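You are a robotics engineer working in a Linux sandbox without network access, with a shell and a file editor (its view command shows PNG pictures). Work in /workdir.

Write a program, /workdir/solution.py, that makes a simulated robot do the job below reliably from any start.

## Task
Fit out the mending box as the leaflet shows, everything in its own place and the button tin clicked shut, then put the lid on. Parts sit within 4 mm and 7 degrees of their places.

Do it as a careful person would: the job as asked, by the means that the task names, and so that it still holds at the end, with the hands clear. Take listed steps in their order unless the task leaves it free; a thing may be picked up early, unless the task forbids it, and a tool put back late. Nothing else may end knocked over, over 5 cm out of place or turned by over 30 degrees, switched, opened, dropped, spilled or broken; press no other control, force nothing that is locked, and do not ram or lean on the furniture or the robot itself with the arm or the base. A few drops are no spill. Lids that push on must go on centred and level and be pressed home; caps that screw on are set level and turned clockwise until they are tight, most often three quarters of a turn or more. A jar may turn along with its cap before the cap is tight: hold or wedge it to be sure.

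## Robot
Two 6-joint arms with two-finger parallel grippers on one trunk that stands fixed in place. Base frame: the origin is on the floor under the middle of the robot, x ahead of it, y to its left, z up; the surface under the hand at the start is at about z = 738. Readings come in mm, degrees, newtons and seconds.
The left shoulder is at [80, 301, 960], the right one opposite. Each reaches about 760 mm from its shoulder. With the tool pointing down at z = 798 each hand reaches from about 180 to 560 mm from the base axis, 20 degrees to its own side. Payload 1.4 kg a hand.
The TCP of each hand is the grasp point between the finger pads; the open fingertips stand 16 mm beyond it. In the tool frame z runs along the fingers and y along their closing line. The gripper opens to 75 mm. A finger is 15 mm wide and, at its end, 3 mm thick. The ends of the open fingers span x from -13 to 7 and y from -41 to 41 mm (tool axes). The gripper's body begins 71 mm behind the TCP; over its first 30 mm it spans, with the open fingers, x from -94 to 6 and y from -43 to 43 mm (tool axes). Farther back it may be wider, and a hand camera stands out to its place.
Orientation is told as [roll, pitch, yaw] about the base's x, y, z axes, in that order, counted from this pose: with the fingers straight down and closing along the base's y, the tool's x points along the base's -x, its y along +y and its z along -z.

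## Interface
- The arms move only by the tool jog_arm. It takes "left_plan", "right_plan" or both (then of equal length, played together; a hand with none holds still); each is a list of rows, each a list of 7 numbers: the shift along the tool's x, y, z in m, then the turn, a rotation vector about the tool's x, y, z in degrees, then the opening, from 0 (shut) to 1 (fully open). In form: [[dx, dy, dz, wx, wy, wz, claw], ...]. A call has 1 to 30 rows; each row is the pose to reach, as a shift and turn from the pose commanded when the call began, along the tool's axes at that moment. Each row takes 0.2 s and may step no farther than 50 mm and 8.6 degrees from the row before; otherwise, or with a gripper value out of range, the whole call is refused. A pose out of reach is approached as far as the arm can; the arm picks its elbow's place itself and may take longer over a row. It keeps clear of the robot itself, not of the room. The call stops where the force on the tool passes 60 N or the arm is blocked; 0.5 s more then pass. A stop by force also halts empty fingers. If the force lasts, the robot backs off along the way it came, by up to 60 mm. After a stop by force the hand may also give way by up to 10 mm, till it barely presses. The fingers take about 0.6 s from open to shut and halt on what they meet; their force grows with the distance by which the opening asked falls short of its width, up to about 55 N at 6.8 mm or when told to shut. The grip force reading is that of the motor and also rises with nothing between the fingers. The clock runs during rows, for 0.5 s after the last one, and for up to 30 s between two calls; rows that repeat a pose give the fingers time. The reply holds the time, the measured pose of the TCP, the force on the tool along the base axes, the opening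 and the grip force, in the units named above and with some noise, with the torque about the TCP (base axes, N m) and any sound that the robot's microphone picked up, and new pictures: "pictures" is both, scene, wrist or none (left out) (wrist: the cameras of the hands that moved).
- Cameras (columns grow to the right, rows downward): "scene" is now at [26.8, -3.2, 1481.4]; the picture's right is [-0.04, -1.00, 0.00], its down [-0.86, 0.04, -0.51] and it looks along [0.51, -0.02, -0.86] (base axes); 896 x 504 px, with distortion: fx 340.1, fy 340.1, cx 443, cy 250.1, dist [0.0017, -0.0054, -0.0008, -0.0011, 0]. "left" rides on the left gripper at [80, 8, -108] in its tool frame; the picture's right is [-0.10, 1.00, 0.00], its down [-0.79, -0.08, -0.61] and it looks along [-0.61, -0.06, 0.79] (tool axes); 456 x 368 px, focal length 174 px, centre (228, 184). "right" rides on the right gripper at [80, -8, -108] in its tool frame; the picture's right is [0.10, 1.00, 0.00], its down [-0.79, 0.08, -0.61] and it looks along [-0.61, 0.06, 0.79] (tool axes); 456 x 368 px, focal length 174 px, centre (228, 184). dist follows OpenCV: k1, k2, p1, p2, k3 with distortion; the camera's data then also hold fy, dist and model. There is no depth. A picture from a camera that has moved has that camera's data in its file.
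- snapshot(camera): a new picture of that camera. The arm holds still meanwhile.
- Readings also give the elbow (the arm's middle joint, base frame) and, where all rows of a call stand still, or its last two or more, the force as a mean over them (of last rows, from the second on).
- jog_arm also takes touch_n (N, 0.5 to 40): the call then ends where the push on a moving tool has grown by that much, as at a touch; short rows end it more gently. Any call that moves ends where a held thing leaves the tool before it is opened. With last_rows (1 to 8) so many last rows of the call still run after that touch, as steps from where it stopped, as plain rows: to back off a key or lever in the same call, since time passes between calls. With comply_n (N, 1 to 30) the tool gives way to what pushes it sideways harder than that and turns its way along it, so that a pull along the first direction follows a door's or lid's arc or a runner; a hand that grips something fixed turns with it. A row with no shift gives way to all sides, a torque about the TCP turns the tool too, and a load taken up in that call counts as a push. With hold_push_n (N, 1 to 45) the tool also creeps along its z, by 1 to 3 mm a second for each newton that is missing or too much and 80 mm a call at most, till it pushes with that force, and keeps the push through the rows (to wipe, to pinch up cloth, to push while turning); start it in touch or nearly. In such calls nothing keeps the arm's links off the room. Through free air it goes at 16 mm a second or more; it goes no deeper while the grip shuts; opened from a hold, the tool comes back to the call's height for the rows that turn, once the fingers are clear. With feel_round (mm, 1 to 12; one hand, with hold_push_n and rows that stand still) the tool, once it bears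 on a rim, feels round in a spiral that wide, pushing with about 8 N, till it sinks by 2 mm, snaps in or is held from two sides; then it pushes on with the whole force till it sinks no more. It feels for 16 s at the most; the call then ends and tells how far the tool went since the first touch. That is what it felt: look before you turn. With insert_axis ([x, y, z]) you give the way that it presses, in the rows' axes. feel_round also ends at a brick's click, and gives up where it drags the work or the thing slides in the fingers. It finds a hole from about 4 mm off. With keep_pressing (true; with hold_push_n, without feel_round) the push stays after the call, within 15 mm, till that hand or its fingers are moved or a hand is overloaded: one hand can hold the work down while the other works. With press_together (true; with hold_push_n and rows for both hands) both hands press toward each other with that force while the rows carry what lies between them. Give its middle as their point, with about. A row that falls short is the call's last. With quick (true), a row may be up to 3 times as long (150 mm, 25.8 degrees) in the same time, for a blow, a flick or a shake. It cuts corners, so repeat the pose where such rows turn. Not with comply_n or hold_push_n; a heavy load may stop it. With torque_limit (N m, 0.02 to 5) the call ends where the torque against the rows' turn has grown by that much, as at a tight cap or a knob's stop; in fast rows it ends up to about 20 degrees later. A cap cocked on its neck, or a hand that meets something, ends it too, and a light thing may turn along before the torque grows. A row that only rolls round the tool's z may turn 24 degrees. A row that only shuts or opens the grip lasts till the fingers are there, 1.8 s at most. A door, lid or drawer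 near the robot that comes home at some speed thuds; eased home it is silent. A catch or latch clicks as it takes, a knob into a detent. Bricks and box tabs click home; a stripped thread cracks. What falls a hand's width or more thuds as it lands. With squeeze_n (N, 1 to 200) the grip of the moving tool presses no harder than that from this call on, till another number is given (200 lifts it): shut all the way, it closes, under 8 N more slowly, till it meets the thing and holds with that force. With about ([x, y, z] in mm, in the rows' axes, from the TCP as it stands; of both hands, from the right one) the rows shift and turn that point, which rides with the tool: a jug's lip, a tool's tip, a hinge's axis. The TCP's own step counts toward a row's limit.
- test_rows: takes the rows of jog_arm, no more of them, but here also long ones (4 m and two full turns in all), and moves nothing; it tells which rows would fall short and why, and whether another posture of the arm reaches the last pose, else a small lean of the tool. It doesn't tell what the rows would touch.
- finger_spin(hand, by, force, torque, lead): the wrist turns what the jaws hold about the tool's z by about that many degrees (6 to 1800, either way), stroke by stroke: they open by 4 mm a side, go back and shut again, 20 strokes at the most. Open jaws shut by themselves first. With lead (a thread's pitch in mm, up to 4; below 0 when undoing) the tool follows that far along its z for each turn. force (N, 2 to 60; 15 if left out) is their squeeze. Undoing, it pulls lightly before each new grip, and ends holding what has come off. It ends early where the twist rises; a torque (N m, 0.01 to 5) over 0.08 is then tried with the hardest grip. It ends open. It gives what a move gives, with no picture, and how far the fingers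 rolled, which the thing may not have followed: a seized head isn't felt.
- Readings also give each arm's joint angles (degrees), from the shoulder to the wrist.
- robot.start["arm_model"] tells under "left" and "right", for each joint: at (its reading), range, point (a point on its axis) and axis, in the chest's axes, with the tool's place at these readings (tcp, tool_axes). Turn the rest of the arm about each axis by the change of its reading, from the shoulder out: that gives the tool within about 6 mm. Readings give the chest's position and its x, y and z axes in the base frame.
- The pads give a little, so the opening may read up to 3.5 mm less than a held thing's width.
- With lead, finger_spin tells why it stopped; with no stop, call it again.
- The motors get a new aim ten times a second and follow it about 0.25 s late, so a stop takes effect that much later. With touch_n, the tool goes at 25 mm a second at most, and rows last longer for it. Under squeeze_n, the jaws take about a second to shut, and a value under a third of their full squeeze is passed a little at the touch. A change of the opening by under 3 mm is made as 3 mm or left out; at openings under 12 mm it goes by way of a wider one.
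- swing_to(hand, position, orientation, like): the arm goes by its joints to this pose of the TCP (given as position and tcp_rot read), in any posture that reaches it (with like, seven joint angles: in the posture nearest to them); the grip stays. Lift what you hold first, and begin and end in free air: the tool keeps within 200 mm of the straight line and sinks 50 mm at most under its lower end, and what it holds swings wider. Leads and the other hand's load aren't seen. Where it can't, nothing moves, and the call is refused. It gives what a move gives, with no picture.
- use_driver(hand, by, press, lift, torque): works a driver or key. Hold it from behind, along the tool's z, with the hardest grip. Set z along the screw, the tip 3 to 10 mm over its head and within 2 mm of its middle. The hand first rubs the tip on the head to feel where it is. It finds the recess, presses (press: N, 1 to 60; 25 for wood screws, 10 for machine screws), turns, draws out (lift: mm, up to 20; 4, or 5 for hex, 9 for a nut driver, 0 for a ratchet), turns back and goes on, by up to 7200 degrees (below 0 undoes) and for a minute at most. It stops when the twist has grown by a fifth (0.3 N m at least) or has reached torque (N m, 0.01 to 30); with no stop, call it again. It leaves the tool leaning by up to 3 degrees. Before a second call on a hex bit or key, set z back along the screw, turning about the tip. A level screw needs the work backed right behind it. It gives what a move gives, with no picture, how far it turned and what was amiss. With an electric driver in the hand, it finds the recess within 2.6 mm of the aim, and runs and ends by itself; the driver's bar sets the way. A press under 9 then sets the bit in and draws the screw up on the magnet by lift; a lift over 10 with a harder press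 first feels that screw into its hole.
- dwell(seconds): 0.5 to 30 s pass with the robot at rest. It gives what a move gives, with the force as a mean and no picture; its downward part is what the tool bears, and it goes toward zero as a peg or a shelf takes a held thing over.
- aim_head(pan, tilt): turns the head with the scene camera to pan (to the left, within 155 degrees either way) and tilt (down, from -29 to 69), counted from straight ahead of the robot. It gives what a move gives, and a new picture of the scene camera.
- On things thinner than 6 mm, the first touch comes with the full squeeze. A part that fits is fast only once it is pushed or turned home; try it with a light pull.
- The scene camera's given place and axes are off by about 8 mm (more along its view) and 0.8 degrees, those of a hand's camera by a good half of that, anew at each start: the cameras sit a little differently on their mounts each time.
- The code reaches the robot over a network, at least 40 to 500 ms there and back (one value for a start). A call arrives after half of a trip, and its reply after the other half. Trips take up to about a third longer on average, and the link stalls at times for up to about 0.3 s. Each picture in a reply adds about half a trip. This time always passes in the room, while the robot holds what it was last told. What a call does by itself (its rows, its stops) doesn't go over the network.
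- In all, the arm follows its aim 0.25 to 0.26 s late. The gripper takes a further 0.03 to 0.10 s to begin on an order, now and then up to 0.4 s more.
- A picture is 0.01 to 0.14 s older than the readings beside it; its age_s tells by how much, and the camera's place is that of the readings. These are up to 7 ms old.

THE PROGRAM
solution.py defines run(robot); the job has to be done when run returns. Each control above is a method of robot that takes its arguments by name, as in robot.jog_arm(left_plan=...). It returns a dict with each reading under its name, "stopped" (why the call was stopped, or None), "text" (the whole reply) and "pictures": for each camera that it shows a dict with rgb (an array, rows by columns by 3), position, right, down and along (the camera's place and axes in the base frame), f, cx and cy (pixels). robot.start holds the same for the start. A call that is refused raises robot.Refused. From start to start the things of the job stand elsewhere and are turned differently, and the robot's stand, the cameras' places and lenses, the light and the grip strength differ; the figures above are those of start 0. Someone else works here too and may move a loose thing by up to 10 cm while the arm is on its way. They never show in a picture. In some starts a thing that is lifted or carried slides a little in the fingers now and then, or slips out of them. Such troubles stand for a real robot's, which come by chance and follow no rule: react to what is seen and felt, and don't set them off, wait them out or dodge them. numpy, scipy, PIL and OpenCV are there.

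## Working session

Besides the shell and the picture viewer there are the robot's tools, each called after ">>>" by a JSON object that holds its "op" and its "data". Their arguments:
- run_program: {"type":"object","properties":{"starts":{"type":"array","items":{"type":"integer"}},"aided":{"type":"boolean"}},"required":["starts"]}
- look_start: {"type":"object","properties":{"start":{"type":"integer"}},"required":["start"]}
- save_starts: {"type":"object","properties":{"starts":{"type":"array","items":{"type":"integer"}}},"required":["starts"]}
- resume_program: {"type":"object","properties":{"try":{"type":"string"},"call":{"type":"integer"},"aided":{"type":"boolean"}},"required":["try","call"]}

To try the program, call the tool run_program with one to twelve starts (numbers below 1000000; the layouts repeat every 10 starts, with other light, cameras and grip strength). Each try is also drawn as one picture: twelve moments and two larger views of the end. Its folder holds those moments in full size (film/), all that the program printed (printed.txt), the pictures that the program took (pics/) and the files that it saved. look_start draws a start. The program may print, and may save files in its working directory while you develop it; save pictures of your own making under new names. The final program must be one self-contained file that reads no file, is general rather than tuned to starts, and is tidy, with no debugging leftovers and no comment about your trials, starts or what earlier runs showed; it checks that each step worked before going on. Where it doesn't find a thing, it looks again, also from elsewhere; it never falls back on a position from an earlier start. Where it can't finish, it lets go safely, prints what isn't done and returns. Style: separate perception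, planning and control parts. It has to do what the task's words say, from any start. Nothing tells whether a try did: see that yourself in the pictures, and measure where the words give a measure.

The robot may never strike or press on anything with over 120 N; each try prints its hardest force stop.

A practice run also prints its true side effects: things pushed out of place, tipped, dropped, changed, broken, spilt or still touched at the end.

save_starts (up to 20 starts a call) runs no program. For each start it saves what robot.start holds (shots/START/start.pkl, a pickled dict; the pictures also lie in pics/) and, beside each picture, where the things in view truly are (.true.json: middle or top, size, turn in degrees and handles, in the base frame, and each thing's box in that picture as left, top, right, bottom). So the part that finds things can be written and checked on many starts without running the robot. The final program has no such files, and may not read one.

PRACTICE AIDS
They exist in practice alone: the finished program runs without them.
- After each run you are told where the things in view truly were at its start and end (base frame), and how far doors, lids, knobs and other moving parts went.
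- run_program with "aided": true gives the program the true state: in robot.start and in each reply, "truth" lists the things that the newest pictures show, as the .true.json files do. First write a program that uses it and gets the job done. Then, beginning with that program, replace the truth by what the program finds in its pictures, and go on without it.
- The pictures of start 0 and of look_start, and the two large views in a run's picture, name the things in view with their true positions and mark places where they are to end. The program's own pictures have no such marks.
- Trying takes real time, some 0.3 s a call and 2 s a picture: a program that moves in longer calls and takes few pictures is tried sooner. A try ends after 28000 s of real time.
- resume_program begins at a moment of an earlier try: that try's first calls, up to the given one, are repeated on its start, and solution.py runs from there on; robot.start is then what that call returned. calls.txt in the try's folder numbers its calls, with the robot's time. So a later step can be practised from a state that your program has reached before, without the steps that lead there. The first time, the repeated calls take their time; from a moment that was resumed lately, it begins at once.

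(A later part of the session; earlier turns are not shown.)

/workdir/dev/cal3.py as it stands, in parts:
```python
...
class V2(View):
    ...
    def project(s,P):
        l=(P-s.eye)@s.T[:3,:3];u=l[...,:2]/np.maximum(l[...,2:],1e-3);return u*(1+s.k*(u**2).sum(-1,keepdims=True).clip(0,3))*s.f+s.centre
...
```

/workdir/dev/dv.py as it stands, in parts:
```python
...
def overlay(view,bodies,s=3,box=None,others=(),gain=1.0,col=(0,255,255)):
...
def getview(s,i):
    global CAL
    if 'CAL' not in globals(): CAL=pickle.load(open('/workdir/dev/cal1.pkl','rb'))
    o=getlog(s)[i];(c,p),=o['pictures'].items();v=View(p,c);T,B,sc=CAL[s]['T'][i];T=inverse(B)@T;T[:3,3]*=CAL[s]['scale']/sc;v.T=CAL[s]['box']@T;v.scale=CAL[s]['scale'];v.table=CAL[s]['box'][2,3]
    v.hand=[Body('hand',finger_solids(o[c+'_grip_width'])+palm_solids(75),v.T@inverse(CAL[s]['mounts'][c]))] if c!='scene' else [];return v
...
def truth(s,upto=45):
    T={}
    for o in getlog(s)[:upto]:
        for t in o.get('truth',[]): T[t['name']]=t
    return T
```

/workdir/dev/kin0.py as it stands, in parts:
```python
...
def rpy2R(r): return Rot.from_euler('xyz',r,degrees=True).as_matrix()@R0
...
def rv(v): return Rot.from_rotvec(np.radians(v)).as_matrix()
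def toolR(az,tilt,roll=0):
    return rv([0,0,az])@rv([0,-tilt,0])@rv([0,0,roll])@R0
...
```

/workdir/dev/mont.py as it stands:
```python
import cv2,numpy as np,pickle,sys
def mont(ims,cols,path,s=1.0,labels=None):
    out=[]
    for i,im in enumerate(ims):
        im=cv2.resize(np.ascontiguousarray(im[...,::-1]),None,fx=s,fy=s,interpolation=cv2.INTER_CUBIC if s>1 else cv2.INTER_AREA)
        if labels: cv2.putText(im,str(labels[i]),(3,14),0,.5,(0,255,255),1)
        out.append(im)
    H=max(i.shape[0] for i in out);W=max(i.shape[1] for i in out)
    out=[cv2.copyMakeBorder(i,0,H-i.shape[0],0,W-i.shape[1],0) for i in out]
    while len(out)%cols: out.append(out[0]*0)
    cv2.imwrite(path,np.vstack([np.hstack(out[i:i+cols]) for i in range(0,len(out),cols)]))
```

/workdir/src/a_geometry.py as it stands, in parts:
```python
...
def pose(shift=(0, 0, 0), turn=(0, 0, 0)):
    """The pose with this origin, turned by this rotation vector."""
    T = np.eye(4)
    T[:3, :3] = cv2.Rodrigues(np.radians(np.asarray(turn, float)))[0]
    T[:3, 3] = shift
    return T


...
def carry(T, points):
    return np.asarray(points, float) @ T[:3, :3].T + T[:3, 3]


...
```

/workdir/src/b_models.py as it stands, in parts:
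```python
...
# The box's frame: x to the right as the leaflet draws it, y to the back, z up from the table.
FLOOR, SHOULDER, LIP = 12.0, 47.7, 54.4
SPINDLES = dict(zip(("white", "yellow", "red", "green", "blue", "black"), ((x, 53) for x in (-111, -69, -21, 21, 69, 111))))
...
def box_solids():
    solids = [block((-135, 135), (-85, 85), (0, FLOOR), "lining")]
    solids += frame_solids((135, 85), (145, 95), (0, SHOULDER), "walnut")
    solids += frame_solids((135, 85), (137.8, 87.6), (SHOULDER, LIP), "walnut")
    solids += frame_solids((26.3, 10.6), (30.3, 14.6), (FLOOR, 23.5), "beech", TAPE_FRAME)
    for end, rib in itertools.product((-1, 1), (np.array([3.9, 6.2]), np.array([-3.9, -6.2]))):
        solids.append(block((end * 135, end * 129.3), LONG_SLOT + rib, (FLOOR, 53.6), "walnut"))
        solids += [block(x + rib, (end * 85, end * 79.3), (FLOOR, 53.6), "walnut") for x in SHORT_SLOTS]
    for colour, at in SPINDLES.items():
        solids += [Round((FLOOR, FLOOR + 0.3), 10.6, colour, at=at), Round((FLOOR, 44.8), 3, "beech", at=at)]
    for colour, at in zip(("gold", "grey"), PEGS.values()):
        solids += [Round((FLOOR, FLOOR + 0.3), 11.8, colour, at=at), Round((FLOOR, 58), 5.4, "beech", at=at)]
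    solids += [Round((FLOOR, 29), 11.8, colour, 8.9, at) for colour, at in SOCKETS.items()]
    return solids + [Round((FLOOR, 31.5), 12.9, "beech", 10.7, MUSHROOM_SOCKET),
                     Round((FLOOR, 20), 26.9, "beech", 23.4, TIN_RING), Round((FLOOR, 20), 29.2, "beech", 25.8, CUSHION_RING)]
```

View /workdir/v/a.png

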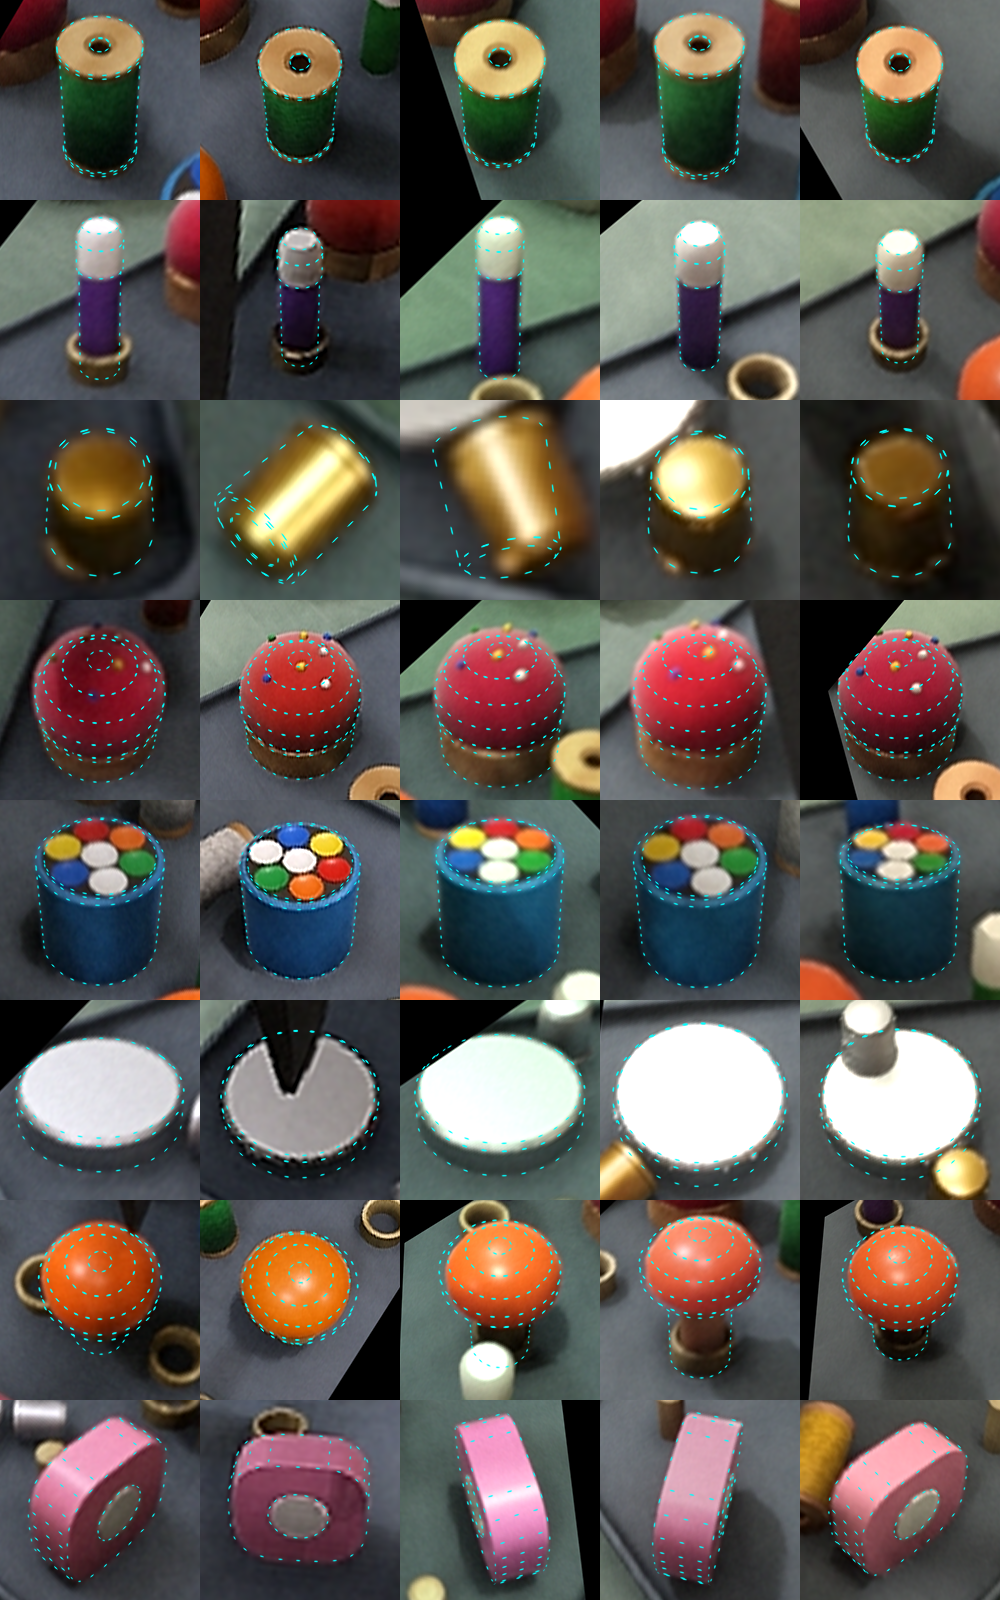

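```bash
cd /workdir && cat > dev/t1.py <<'E'
exec(open('/workdir/dev/dv.py').read())
for s in list(range(10))+[33]:
    T=truth(s,99);b=T['mending box'];k=b['size'][0]/290;z=b['centre'][2]-29*k
    print(s,round(k,3),[(n,(np.array(t['size'])/k).round(1).tolist(),round((t['centre'][2]-z)/k,1),t.get('tilt')) for n,t in T.items() if 'size' in t and not any(w in n for w in('reel','thimble','case','cushion','divider','mending'))],[(n,round((T[n]['centre'][2]-z)/k,1)) for n in('green thread reel','long divider','mending box lid')])
E
python dev/t1.py
```

```text
0 0.959 [] [('green thread reel', 32.1), ('long divider', 28.0), ('mending box lid', 39.4)]
1 0.997 [] [('green thread reel', 32.0), ('long divider', 26.0), ('mending box lid', 38.0)]
2 0.931 [] [('green thread reel', 32.2), ('long divider', 26.9), ('mending box lid', 38.7)]
3 1.01 [('button tin', [44.5, 44.5, 45.5], 29.0, 0), ('tape measure', [50.5, 17.8, 50.5], 31.0, 0), ('darning mushroom', [41.6, 41.6, 63.3], 37.9, 0), ('notions tray', [280.1, 319.7, 35.6], 18.1, 0)] [('green thread reel', 32.0), ('long divider', 27.0), ('mending box lid', 37.9)]
4 1.048 [] [('green thread reel', 31.9), ('long divider', 26.1), ('mending box lid', 44.3)]
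5 1.028 [] [('green thread reel', 31.9), ('long divider', 27.1), ('mending box lid', 38.7)]
6 0.955 [] [('green thread reel', 32.1), ('long divider', 28.0), ('mending box lid', 39.5)]
7 0.948 [] [('green thread reel', 32.2), ('long divider', 26.9), ('mending box lid', 38.5)]
8 0.952 [] [('green thread reel', 31.1), ('long divider', 26.9), ('mending box lid', 38.5)]
9 1.062 [] [('green thread reel', 31.8), ('long divider', 27.1), ('mending box lid', 38.4)]
33 1.01 [] [('green thread reel', 32.0), ('long divider', 27.0), ('mending box lid', 37.9)]
```

```bash
cd /workdir && python - <<'E'
import re
p='src/b_models.py';t=open(p).read()
for a,b in[('12.0, 47.7, 54.4','10.0, 45.7, 52.4'),('(FLOOR, 23.5)','(FLOOR, 21.5)'),('53.6','51.6'),('44.8','42.8'),('(FLOOR, 58)','(FLOOR, 56)'),('(FLOOR, 29)','(FLOOR, 27)'),('31.5','29.5'),('(FLOOR, 20)','(FLOOR, 18)')]: t=t.replace(a,b)
open(p,'w').write(t)
E
time python dev/cal1.py
cat > dev/t1.py <<'E'
exec(open('/workdir/dev/dv.py').read())
ims=[]
for s,i in((33,7),(33,8),(33,9),(33,10),(33,11),(5,8),(7,8),(5,7),(4,8)):
    try: v=getview(s,i);ims.append(overlay(v,[],1.6,(20,0,436,300),gain=1.3))
    except Exception as e: print(e)
mont(ims,3,'v/a.png')
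E
python dev/t1.py
```

```text
0 box err [-2.14 -0.17  0.17  0.06] size 276.7 278.0    6.1081496001802185 1.223857403571047
1 box err [ 0.23 -0.35 -1.61 -0.46] size 289.1 289.0    4.315247127072467 0.7942290512187447
2 box err [ 0.41 -2.61  0.07 -0.72] size 270.8 270.0    24.729764282633713 1.5277472391859752
3 box err [ 1.06  1.01 -0.4  -0.34] size 292.7 293.0    5.462542345492583 0.8574172290189866
4 box err [ 0.23  1.66 -0.98  0.34] size 303.9 304.0    3.889579113747643 0.7685354803099744
5 box err [-0.27  0.69  0.94  0.07] size 298.0 298.0    5.298721555632982 0.9746007732230324
6 box err [ 1.   -0.65  0.12  0.17] size 276.5 277.0    3.6922749585611614 0.6984249266235025
7 box err [ 0.09 -0.42 -1.55  0.24] size 274.7 275.0    5.952217725987391 0.7829582331144322
8 box err [-0.1  -0.67 -0.71  0.2 ] size 275.6 276.0    6.731437379940168 0.9530902731133639
9 box err [ 0.03 -0.66 -0.41 -0.07] size 308.6 308.0    3.9773170987865094 0.8960254486796109
33 box err [ 1.32  1.27 -1.13 -0.27] size 292.8 293.0    13.864638299961307 1.7964313645356627
real	2m24.947s
user	2m31.014s
sys	0m2.258s
```

View /workdir/v/a.png

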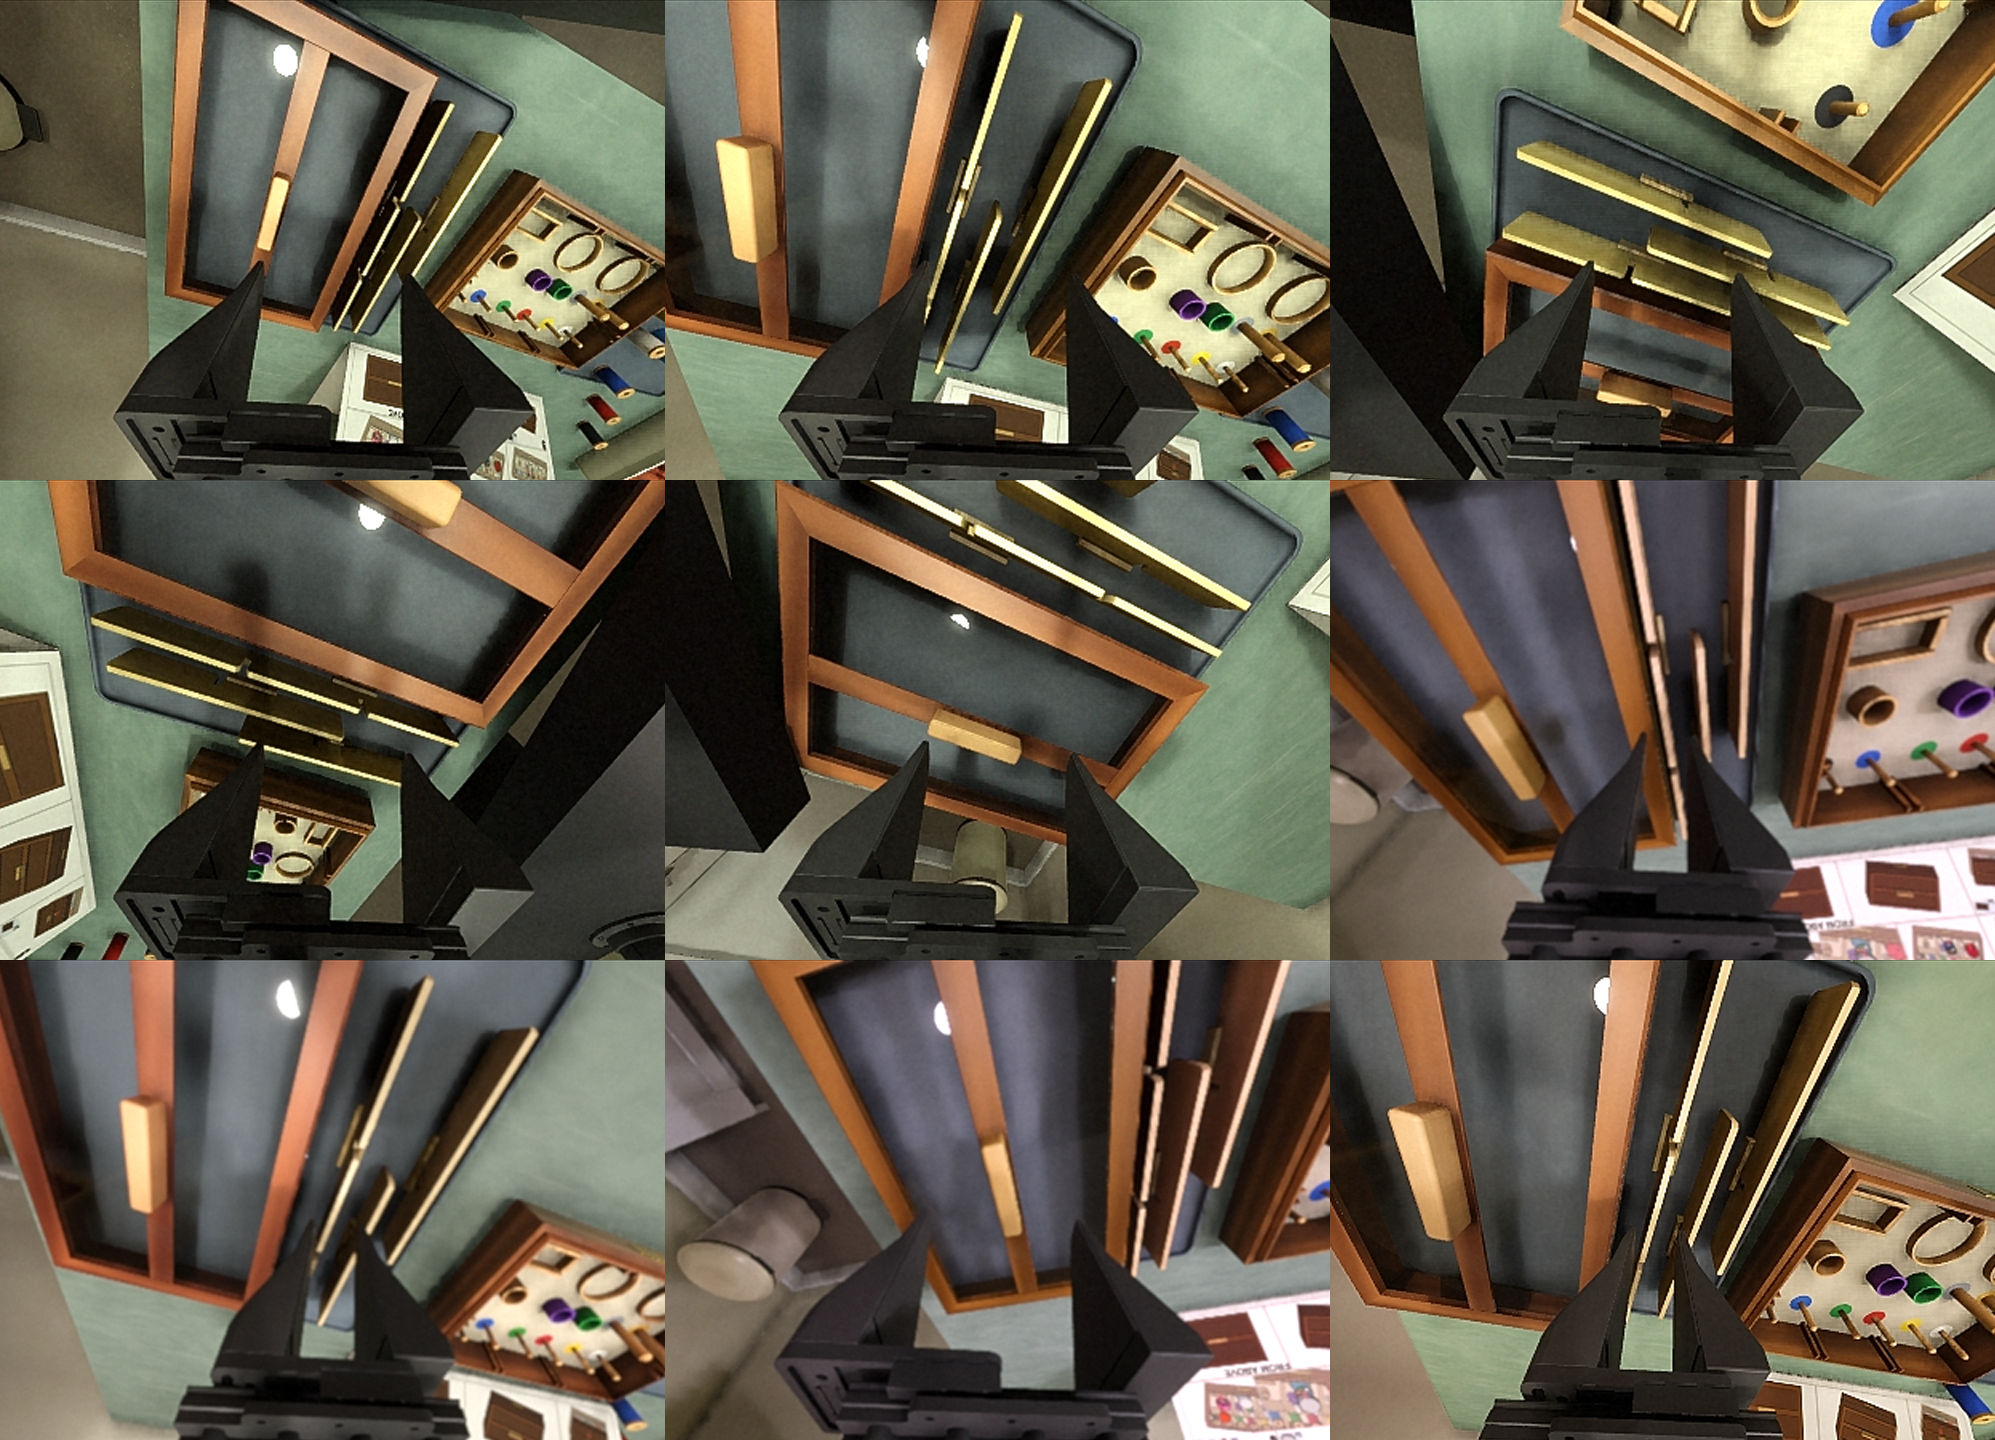

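```bash
cd /workdir && cat > dev/t1.py <<'E'
exec(open('/workdir/dev/dv.py').read())
ims=[]
for s in (2,9,6,7):
    v=getview(s,5);T=truth(s,6);t=T['long divider'];F=pose([*t['centre'][:2],v.table+8],(0,0,(t['yaw']+90)%180-90));print(s,[(n,x['yaw']) for n,x in T.items() if 'div' in n or 'lid' in n])
    g=np.stack(np.meshgrid(np.arange(900,-300,-1/1.5),np.arange(250,-250,-1/1.5)),-1)[...,::-1]*v.scale;g=np.dstack([g,0*g[...,0]])
    im=np.clip(cv2.remap(v.rgb,np.float32(v.project(carry(F,g))),None,cv2.INTER_CUBIC)*1.3,0,255).astype(np.uint8);im[::75,::75]=255;im[375,::6]=255;im[::6,1350]=255;ims.append(im[75:-75])
mont(ims[:3],1,'v/a.png')
E
python dev/t1.py
```

```text
2 [('long divider', 0.0), ('short divider', 0.0), ('mending box lid', 0.0)]
9 [('long divider', 11.0), ('short divider', 11.0), ('mending box lid', 11.0)]
6 [('long divider', -12.0), ('short divider', -12.0), ('mending box lid', -12.0)]
7 [('long divider', -14.0), ('short divider', -14.0), ('mending box lid', -14.0)]
```

View /workdir/v/a.png

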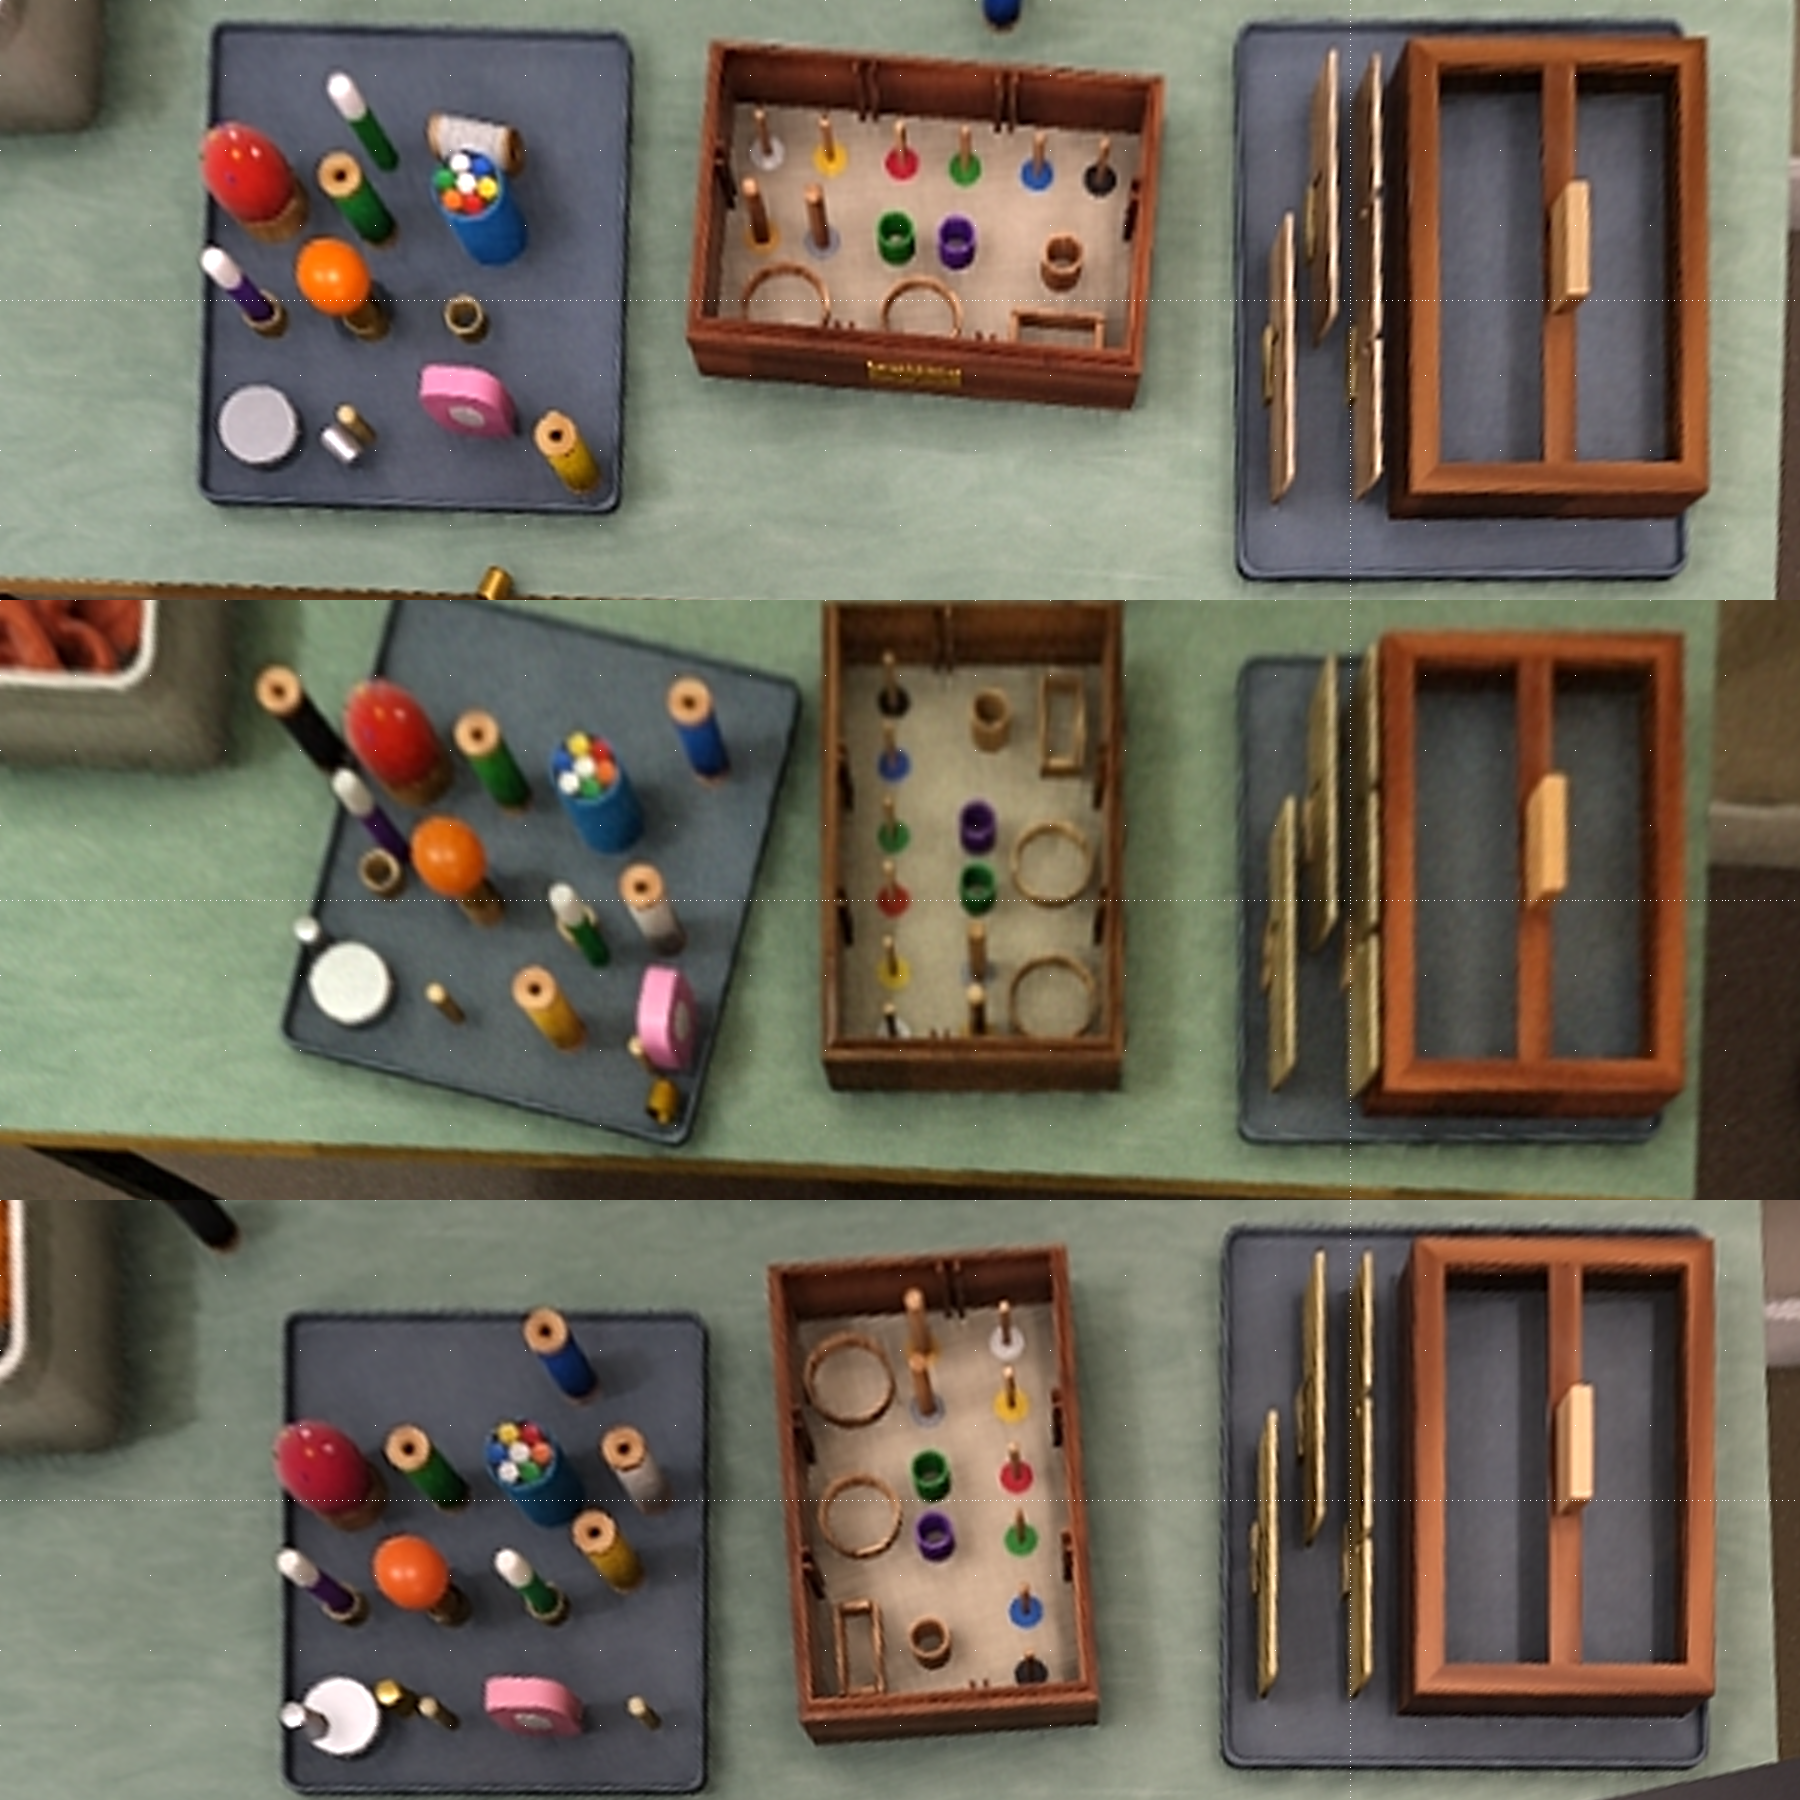

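```bash
cd /workdir && cat > dev/ex3.py <<'E'
def run(robot):
    log=[robot.start];f=open('log.txt','w');st={'o':robot.start,'claw':1.0}
    def go(p,R,tag,step=40,hold=0,rel=False,**kw):
        o=st['o'];p0=np.array(o['left_position']);Rr=rpy2R(o['left_tcp_rot'])
        d=Rr.T@(np.array(p,float)-(0 if rel else p0));w=np.zeros(3) if R is None else np.degrees(Rot.from_matrix(Rr.T@R).as_rotvec())
        n=int(max(1,np.ceil(np.linalg.norm(d)/step),np.ceil(np.linalg.norm(w)/8)))
        rows=[[float(x) for x in(*(d*k/n/1000),*(w*k/n),st['claw'])] for k in range(1,n+1)];rows+=rows[-1:]*hold
        t=time.time();o2=st['o']=robot.jog_arm(left_plan=rows,**kw);log.append(o2)
        e=np.array(o2['left_position'])-p0-Rr@d;er=np.degrees(Rot.from_matrix(rpy2R(o2['left_tcp_rot'])@(Rr@rv(w)).T).as_rotvec())
        print(tag,'dt %.1f/%.1f'%(o2['t']-o['t'],time.time()-t),o2['left_position'],'e',e.round(1),er.round(1),'F',o2['left_contact_force'],'w',o2['left_grip_width'],o2['left_grasp_force'],o2['stopped'],file=f,flush=True)
        if o2['stopped'] and not st.get('x'): st['x']=1;print(o2['text'],[k for k in o2],file=f)
        return o2
    R=toolR(60,0);P=np.array([400,560,800.])
    go([380,540,950],R,'over');go(P,R,'down')
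    for tn in(2,4,7):
        go([0,0,-60],None,f'touch{tn}',step=5,rel=True,touch_n=tn);go([0,0,0],None,' hold',hold=2,rel=True)
        if tn==7:
            for k in range(3): go([0,0,-2],None,' deeper',hold=2,rel=True)
            go([2,0,0],None,' side',hold=2,rel=True);go([-2,0,6],None,' back',hold=2,rel=True)
        go([0,0,20],None,' up',rel=True);go(P,R,' reset')
    go([0,0,-30],None,'near',rel=True)
    go([0,0,0],None,'push5',hold=12,rel=True,hold_push_n=5);go([0,0,0],None,' hold',hold=2,rel=True);go([0,0,20],None,' up',rel=True)
    for d in([1,0,0],[1,0,0],[-1,0,0],[-1,0,0],[0,1,0],[0,1,0],[0,-1,0],[0,-1,0],[0,0,-1],[0,0,-1]): go(d,None,' small',rel=True)
    go([400,600,900],toolR(45,65),'tilt')
    go([0,0,-130],None,'camtouch',step=5,rel=True,touch_n=7,pictures='both');go([0,0,-3],None,' deeper',hold=2,rel=True)
    go([0,0,100],None,'up',rel=True)
    for r in(650,720,730,740,750,760):
        o=go([60+r*.707,300+r*.707,900],toolR(45,60),f'far{r}',hold=1);print('   ',o['left_joint angles'],file=f)
    go([400,540,950],toolR(45,20),'back')
    for c,kw in((.5,{}),(.47,{}),(0,dict(squeeze_n=15)),(.15,{}),(.2,{}),(1,{})):
        st['claw']=c;go([0,0,0],None,f'claw{c}',rel=True,**kw)
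    f.close();pickle.dump(log,open('log.pkl','wb'));print(os.cpu_count(),os.getcwd())
E
cat dev/kin0.py dev/ex3.py > solution.py
```

```text
(no output)
```

>>> {"op": "run_program", "data": {"starts": [5]}}

```text
start 5: the program ran to its end; ended at 67 s after 50 calls; force stops 0; side effects: none; picture: runs/005_start5/film.png
truly, at the start (base frame, mm): mending box middle [478.0, -118.0, 773.0], turned -102.0 degrees; long divider middle [380.0, -354.0, 771.0], turned -14.0 degrees; short divider middle [351.0, -292.0, 771.0], turned -14.0 degrees; short divider middle [427.0, -338.0, 771.0], turned -14.0 degrees; mending box lid middle [355.0, -458.0, 783.0], turned -14.0 degrees; white thread reel middle [532.0, 83.0, 776.0], turned -102.0 degrees; yellow thread reel middle [456.0, 127.0, 776.0], turned 60.0 degrees; red thread reel middle [604.0, 205.0, 776.0], turned 143.0 degrees; green thread reel middle [560.0, 218.0, 776.0], turned -102.0 degrees; blue thread reel middle [632.0, 49.0, 776.0], turned 6.0 degrees; black thread reel middle [801.0, 194.0, 770.0], turned 161.0 degrees; gold thimble middle [384.0, 296.0, 758.0], turned -66.0 degrees; silver thimble middle [392.0, 90.0, 761.0], turned -119.0 degrees; green needle case middle [469.0, 167.0, 782.0], turned -102.0 degrees; purple needle case middle [494.0, 333.0, 782.0], turned -163.0 degrees; pin cushion middle [574.0, 286.0, 777.0], turned -102.0 degrees
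truly, at the end (base frame, mm): mending box middle [478.0, -118.0, 773.0], turned -102.0 degrees; long divider middle [380.0, -354.0, 771.0], turned -14.0 degrees; short divider middle [351.0, -292.0, 771.0], turned -14.0 degrees; short divider middle [427.0, -338.0, 771.0], turned -14.0 degrees; mending box lid middle [355.0, -458.0, 783.0], turned -14.0 degrees; white thread reel middle [532.0, 83.0, 776.0], turned -102.0 degrees; yellow thread reel middle [456.0, 127.0, 776.0], turned 60.0 degrees; red thread reel middle [604.0, 205.0, 776.0], turned 143.0 degrees; green thread reel middle [560.0, 218.0, 776.0], turned -102.0 degrees; blue thread reel middle [632.0, 49.0, 776.0], turned 6.0 degrees; black thread reel middle [801.0, 194.0, 770.0], turned 161.0 degrees; gold thimble middle [384.0, 296.0, 758.0], turned -66.0 degrees; silver thimble middle [392.0, 90.0, 761.0], turned -119.0 degrees; green needle case middle [469.0, 167.0, 782.0], turned -102.0 degrees; purple needle case middle [494.0, 333.0, 782.0], turned -163.0 degrees; pin cushion middle [574.0, 286.0, 777.0], turned -102.0 degrees
2 /workdir/runs/005_start5
```

```bash
cd /workdir && cat runs/005*/log.txt
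```

```text
over dt 2.2/1.2 [379.7, 539.4, 949.9] e [-0.3 -0.6 -0.1] [-0.  -0.2 -0.4] F [-1.9, -1.4, -0.9] w 75.1 0.0 None
down dt 1.3/0.8 [399.4, 560.8, 801.2] e [-0.6  0.8  1.2] [0.  0.2 0.2] F [-1.6, -1.8, 0.3] w 75.1 0.0 None
touch2 dt 2.6/1.5 [399.6, 559.9, 761.1] e [ 0.2 -0.9 19.9] [-0.1 -0.  -0.1] F [-0.3, 1.0, 2.2] w 75.1 0.0 stopped in row 10 (left hand): the force on the tool changed by as much as was asked; the commanded pose now lies on the row's line, as far along as the tool got
t: 6.1
left_position: [399.6, 559.9, 761.1]
left_tcp_rot: [0.1, 0.2, 60.1]
left_contact_force: [-0.3, 1.0, 2.2]
left_torque: [-0.04, -0.04, 0.01]
left_grip_width: 75.1
left_grasp_force: 0.0
left_joint angles: [-39.5, 56.5, 0.0, 71.8, 52.0, 90.0, 20.6]
left_elbow: [244.9, 452.9, 1105.9]
right_position: [306.4, -130.2, 971.7]
right_tcp_rot: [0.2, 0.2, 0.3]
right_contact_force: [0.4, -0.3, 0.1]
right_torque: [0.02, -0.03, -0.02]
right_grip_width: 75.1
right_grasp_force: 0.0
right_joint angles: [30.2, 14.2, 0.0, 90.5, 75.4, 89.8, 30.0]
right_elbow: [133.0, -257.1, 1215.8]
left joints allow a turn about the tool's z of: [140.0, -100.0]
chest position: [-0.1, -0.0, 960.0]
chest axes: [[1.0, 0.0, 0.0], [0.0, 1.0, 0.0], [0.0, 0.0, 1.0]]
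head pan, tilt: [-5.2, 57.1]
stopped in row 10 (left hand): the force on the tool changed by as much as was asked; the commanded pose now lies on the row's line, as far along as the tool got ['stopped', 'text', 't', 'left_position', 'left_tcp_rot', 'left_contact_force', 'left_torque', 'left_grip_width', 'left_grasp_force', 'left_joint angles', 'left_elbow', 'right_position', 'right_tcp_rot', 'right_contact_force', 'right_torque', 'right_grip_width', 'right_grasp_force', 'right_joint angles', 'right_elbow', "left joints allow a turn about the tool's z of", 'chest position', 'chest axes', 'head pan, tilt', 'stopped in row 10 (left hand)', 'pictures']
 hold dt 1.2/0.9 [399.6, 559.9, 760.9] e [ 0.   0.  -0.2] [0. 0. 0.] F [-0.5, 0.7, 1.9] w 75.1 0.1 None
 up dt 0.8/0.5 [400.1, 559.4, 779.5] e [ 0.5 -0.5 -1.4] [-0.1  0.   0. ] F [-0.4, 0.2, -0.6] w 75.1 0.0 None
 reset dt 0.7/0.5 [400.3, 560.6, 800.2] e [0.3 0.6 0.2] [ 0.2 -0.   0.1] F [1.8, 0.7, 0.8] w 75.1 0.1 None
touch4 dt 2.8/1.5 [399.9, 560.4, 760.8] e [-0.4 -0.2 20.6] [-0.2 -0.1  0.1] F [0.6, 0.0, 1.2] w 75.1 0.1 stopped in row 11 (left hand): the force on the tool changed by as much as was asked; the commanded pose now lies on the row's line, as far along as the tool got
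 hold dt 1.3/0.9 [400.0, 560.4, 760.8] e [0.1 0.  0. ] [0. 0. 0.] F [-0.1, 0.2, 1.7] w 75.1 0.2 None
 up dt 0.8/0.4 [399.6, 560.5, 778.8] e [-0.4  0.1 -2. ] [-0.1  0.  -0. ] F [-0.3, 0.0, -0.6] w 75.1 0.2 None
 reset dt 0.8/0.4 [399.7, 559.7, 799.8] e [-0.3 -0.3 -0.2] [-0.  -0.1  0.2] F [-0.7, -1.1, -0.3] w 75.1 0.2 None
touch7 dt 2.7/1.4 [400.0, 559.8, 761.0] e [ 0.3  0.1 21.2] [-0.1 -0.  -0.1] F [0.7, 0.1, 0.6] w 75.1 0.1 stopped in row 11 (left hand): the force on the tool changed by as much as was asked; the commanded pose now lies on the row's line, as far along as the tool got
 hold dt 1.2/0.9 [400.0, 559.8, 760.7] e [ 0.   0.  -0.3] [ 0.1 -0.   0. ] F [0.9, 1.2, 2.3] w 75.1 0.0 None
 deeper dt 1.1/0.7 [400.1, 560.1, 760.1] e [0.1 0.3 1.4] [0. 0. 0.] F [-0.1, 1.3, 5.5] w 74.9 0.0 None
 deeper dt 1.2/0.7 [400.3, 559.8, 759.6] e [ 0.2 -0.3  1.5] [-0.1  0.  -0. ] F [-1.6, -0.2, 5.0] w 74.9 0.0 None
 deeper dt 1.2/0.6 [400.2, 559.7, 759.4] e [-0.1 -0.1  1.8] [-0.1 -0.2  0. ] F [0.8, 1.2, 8.5] w 74.9 0.1 None
 side dt 1.1/0.6 [400.5, 559.5, 759.4] e [-1.7 -0.2 -0. ] [-0.2  0.2 -0. ] F [-2.1, 0.8, 7.3] w 74.9 0.1 None
 back dt 1.2/0.9 [400.3, 559.6, 760.6] e [ 1.8  0.1 -4.8] [ 0.2 -0.2  0. ] F [0.4, 1.2, 2.4] w 75.1 0.1 None
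 up dt 0.7/0.4 [400.0, 559.3, 779.1] e [-0.3 -0.3 -1.5] [ 0.1  0.2 -0. ] F [0.7, -0.1, 0.1] w 75.1 0.1 None
 reset dt 0.8/0.4 [399.8, 560.7, 799.8] e [-0.2  0.7 -0.2] [0.1 0.3 0.1] F [-0.7, -1.1, -0.6] w 75.1 0.0 None
near dt 0.8/0.4 [400.8, 561.2, 774.0] e [1.  0.5 4.2] [ 0.2 -0.2 -0.1] F [0.2, 1.3, -1.7] w 75.1 0.0 None
push5 dt 3.1/1.7 [400.4, 560.7, 760.1] e [ -0.4  -0.5 -13.9] [-0.2  0.1 -0. ] F [0.1, 0.3, 5.3] w 74.9 0.0 None
 hold dt 1.2/0.9 [400.4, 560.7, 760.1] e [0. 0. 0.] [0. 0. 0.] F [-1.2, -0.1, 4.9] w 74.9 0.0 None
 up dt 0.8/0.4 [400.0, 560.1, 774.7] e [-0.4 -0.6 -5.4] [-0.1  0.1  0. ] F [0.6, 1.2, -0.9] w 75.1 0.0 None
 small dt 0.7/0.4 [402.0, 560.9, 775.8] e [1.  0.8 1.1] [ 0.1 -0.2 -0. ] F [-0.7, -0.5, 0.8] w 75.1 0.1 None
 small dt 0.8/0.4 [402.6, 560.8, 776.2] e [-0.4 -0.1  0.4] [ 0.1 -0.   0. ] F [-1.3, -1.0, -0.8] w 75.1 0.1 None
 small dt 0.8/0.4 [401.5, 560.7, 776.0] e [-0.1 -0.1 -0.2] [-0.   0.1  0. ] F [0.3, 0.3, 0.5] w 75.1 0.0 None
 small dt 0.7/0.4 [399.8, 559.8, 775.3] e [-0.7 -0.9 -0.7] [-0.1  0.2  0.1] F [-0.2, 1.5, -0.7] w 75.1 0.0 None
 small dt 0.8/0.4 [400.5, 561.0, 776.4] e [0.7 0.2 1.1] [ 0.  -0.1 -0. ] F [-0.6, -0.4, -0.1] w 75.1 0.0 None
 small dt 0.7/0.7 [400.7, 562.7, 776.8] e [0.2 0.7 0.4] [ 0.  -0.1  0.1] F [-0.4, -1.0, -0.9] w 75.1 0.1 None
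 small dt 0.8/0.4 [401.0, 562.4, 776.7] e [ 0.3  0.7 -0.1] [ 0.1 -0.  -0. ] F [-0.5, -0.2, 1.6] w 75.1 0.0 None
 small dt 0.8/0.4 [400.7, 560.9, 776.0] e [-0.3 -0.5 -0.7] [-0.1  0.2 -0.1] F [0.0, 0.8, 0.0] w 75.1 0.1 None
 small dt 0.7/0.4 [400.2, 560.1, 775.2] e [-0.5 -0.8  0.2] [-0.1  0.  -0.1] F [1.4, 0.0, -0.6] w 75.1 0.1 None
 small dt 0.8/0.4 [400.4, 560.2, 774.8] e [0.2 0.1 0.6] [0. 0. 0.] F [-0.9, -0.8, 0.8] w 75.1 0.0 None
tilt dt 2.5/1.3 [399.8, 599.7, 898.7] e [-0.2 -0.3 -1.3] [0.2 0.2 0.1] F [1.5, 0.7, 0.3] w 75.1 0.1 None
camtouch dt 5.9/4.0 [399.6, 599.6, 769.9] e [-0.2 -0.1  1.2] [ 0.1 -0.  -0.1] F [-0.6, -0.7, 1.5] w 75.1 0.1 None
 deeper dt 1.3/0.6 [399.2, 600.1, 766.6] e [-0.4  0.5 -0.3] [-0.1  0.1  0.1] F [-1.0, -0.4, 0.8] w 75.1 0.1 None
up dt 1.1/0.6 [399.3, 599.6, 865.6] e [ 0.1 -0.5 -1. ] [ 0.  -0.1  0. ] F [1.2, 0.3, -0.7] w 75.1 0.0 None
far650 dt 2.0/1.0 [520.0, 760.1, 902.9] e [0.5 0.6 2.9] [ 0.1 -0.3  0.2] F [-1.1, -0.6, 0.7] w 75.1 0.1 None
    [-45.0, 49.7, 0.0, 70.3, -0.4, 90.2, 0.3]
far720 dt 1.1/0.6 [564.5, 804.4, 899.0] e [-4.5 -4.6 -1. ] [ 0.4 -0.1 -0.1] F [-1.5, -0.4, -0.4] w 75.1 0.1 None
    [-45.0, 76.2, 0.0, 20.1, 23.4, 90.1, -0.2]
far730 dt 0.7/0.7 [564.1, 803.9, 898.5] e [-12.  -12.2  -1.5] [0.2 0.1 0. ] F [-0.9, -0.8, -0.7] w 75.1 0.0 None
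    [-45.0, 76.4, 0.0, 19.5, 24.0, 90.1, -0.1]
far740 dt 0.8/0.4 [564.4, 803.9, 900.1] e [-18.8 -19.3   0.1] [ 0.3 -0.  -0.1] F [-0.3, -0.7, -0.2] w 75.1 0.0 None
    [-44.9, 76.7, 0.0, 18.7, 24.4, 90.1, -0.1]
far750 dt 0.8/0.4 [564.4, 803.9, 900.1] e [-25.9 -26.4   0.1] [ 0.3 -0.  -0.1] F [-0.8, -0.3, 0.2] w 75.1 0.1 None
    [-44.9, 76.7, 0.0, 18.7, 24.4, 90.1, -0.1]
far760 dt 0.7/0.4 [564.4, 803.9, 900.1] e [-32.9 -33.4   0.1] [ 0.3 -0.  -0.1] F [-0.4, -0.9, 0.4] w 75.1 0.1 None
    [-44.9, 76.7, 0.0, 18.7, 24.4, 90.1, -0.1]
back dt 2.3/1.2 [398.5, 541.5, 949.9] e [-1.5  1.5 -0.1] [-0.1  0.1 -0.5] F [1.3, 0.9, -0.2] w 75.1 0.0 None
claw0.5 dt 1.1/0.8 [398.2, 540.8, 948.9] e [-0.3 -0.7 -1. ] [-0.1  0.1 -0.1] F [0.8, 0.4, 0.8] w 38.0 0.0 None
claw0.47 dt 1.3/0.6 [398.2, 540.9, 949.3] e [0.  0.1 0.4] [ 0.  -0.   0.4] F [-0.5, 0.4, 0.9] w 34.9 0.2 None
claw0 dt 2.5/1.2 [398.0, 541.2, 950.2] e [-0.2  0.3  0.9] [-0.1  0.1 -0. ] F [-0.1, -0.8, 0.2] w 0.0 10.6 None
claw0.15 dt 1.0/0.5 [397.3, 540.4, 949.4] e [-0.7 -0.8 -0.8] [-0.1  0.1 -0.1] F [0.8, 0.6, -1.5] w 11.0 0.0 None
claw0.2 dt 1.3/0.9 [398.1, 540.8, 950.6] e [0.8 0.4 1.2] [ 0.1 -0.1  0. ] F [-0.1, -0.4, 0.4] w 14.9 0.1 None
claw1 dt 1.1/0.6 [397.9, 541.0, 949.9] e [-0.2  0.2 -0.7] [ 0.  -0.   0.1] F [0.1, -0.5, -0.4] w 75.1 0.0 None
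```

>>> {"op": "save_starts", "data": {"starts": [20,21,22,23,24,25,26,27,28,29,30,31,32,33,34,35,36,37,38,39]}}

```text
shots/20: start.pkl, pics/000_scene.true.json, pics/000_right.true.json, pics/000_left.true.json
shots/21: start.pkl, pics/000_scene.true.json, pics/000_right.true.json, pics/000_left.true.json
start 22: the simulator could not run this start; take another
shots/23: start.pkl, pics/000_scene.true.json, pics/000_right.true.json, pics/000_left.true.json
shots/24: start.pkl, pics/000_scene.true.json, pics/000_right.true.json, pics/000_left.true.json
shots/25: start.pkl, pics/000_scene.true.json, pics/000_right.true.json, pics/000_left.true.json
shots/26: start.pkl, pics/000_scene.true.json, pics/000_right.true.json, pics/000_left.true.json
shots/27: start.pkl, pics/000_scene.true.json, pics/000_right.true.json, pics/000_left.true.json
shots/28: start.pkl, pics/000_scene.true.json, pics/000_right.true.json, pics/000_left.true.json
shots/29: start.pkl, pics/000_scene.true.json, pics/000_right.true.json, pics/000_left.true.json
shots/30: start.pkl, pics/000_scene.true.json, pics/000_right.true.json, pics/000_left.true.json
shots/31: start.pkl, pics/000_scene.true.json, pics/000_right.true.json, pics/000_left.true.json
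shots/32: start.pkl, pics/000_scene.true.json, pics/000_right.true.json, pics/000_left.true.json
shots/33: start.pkl, pics/000_scene.true.json, pics/000_right.true.json, pics/000_left.true.json
shots/34: start.pkl, pics/000_scene.true.json, pics/000_right.true.json, pics/000_left.true.json
shots/35: start.pkl, pics/000_scene.true.json, pics/000_right.true.json, pics/000_left.true.json
shots/36: start.pkl, pics/000_scene.true.json, pics/000_right.true.json, pics/000_left.true.json
shots/37: start.pkl, pics/000_scene.true.json, pics/000_right.true.json, pics/000_left.true.json
shots/38: start.pkl, pics/000_scene.true.json, pics/000_right.true.json, pics/000_left.true.json
shots/39: start.pkl, pics/000_scene.true.json, pics/000_right.true.json, pics/000_left.true.json
```

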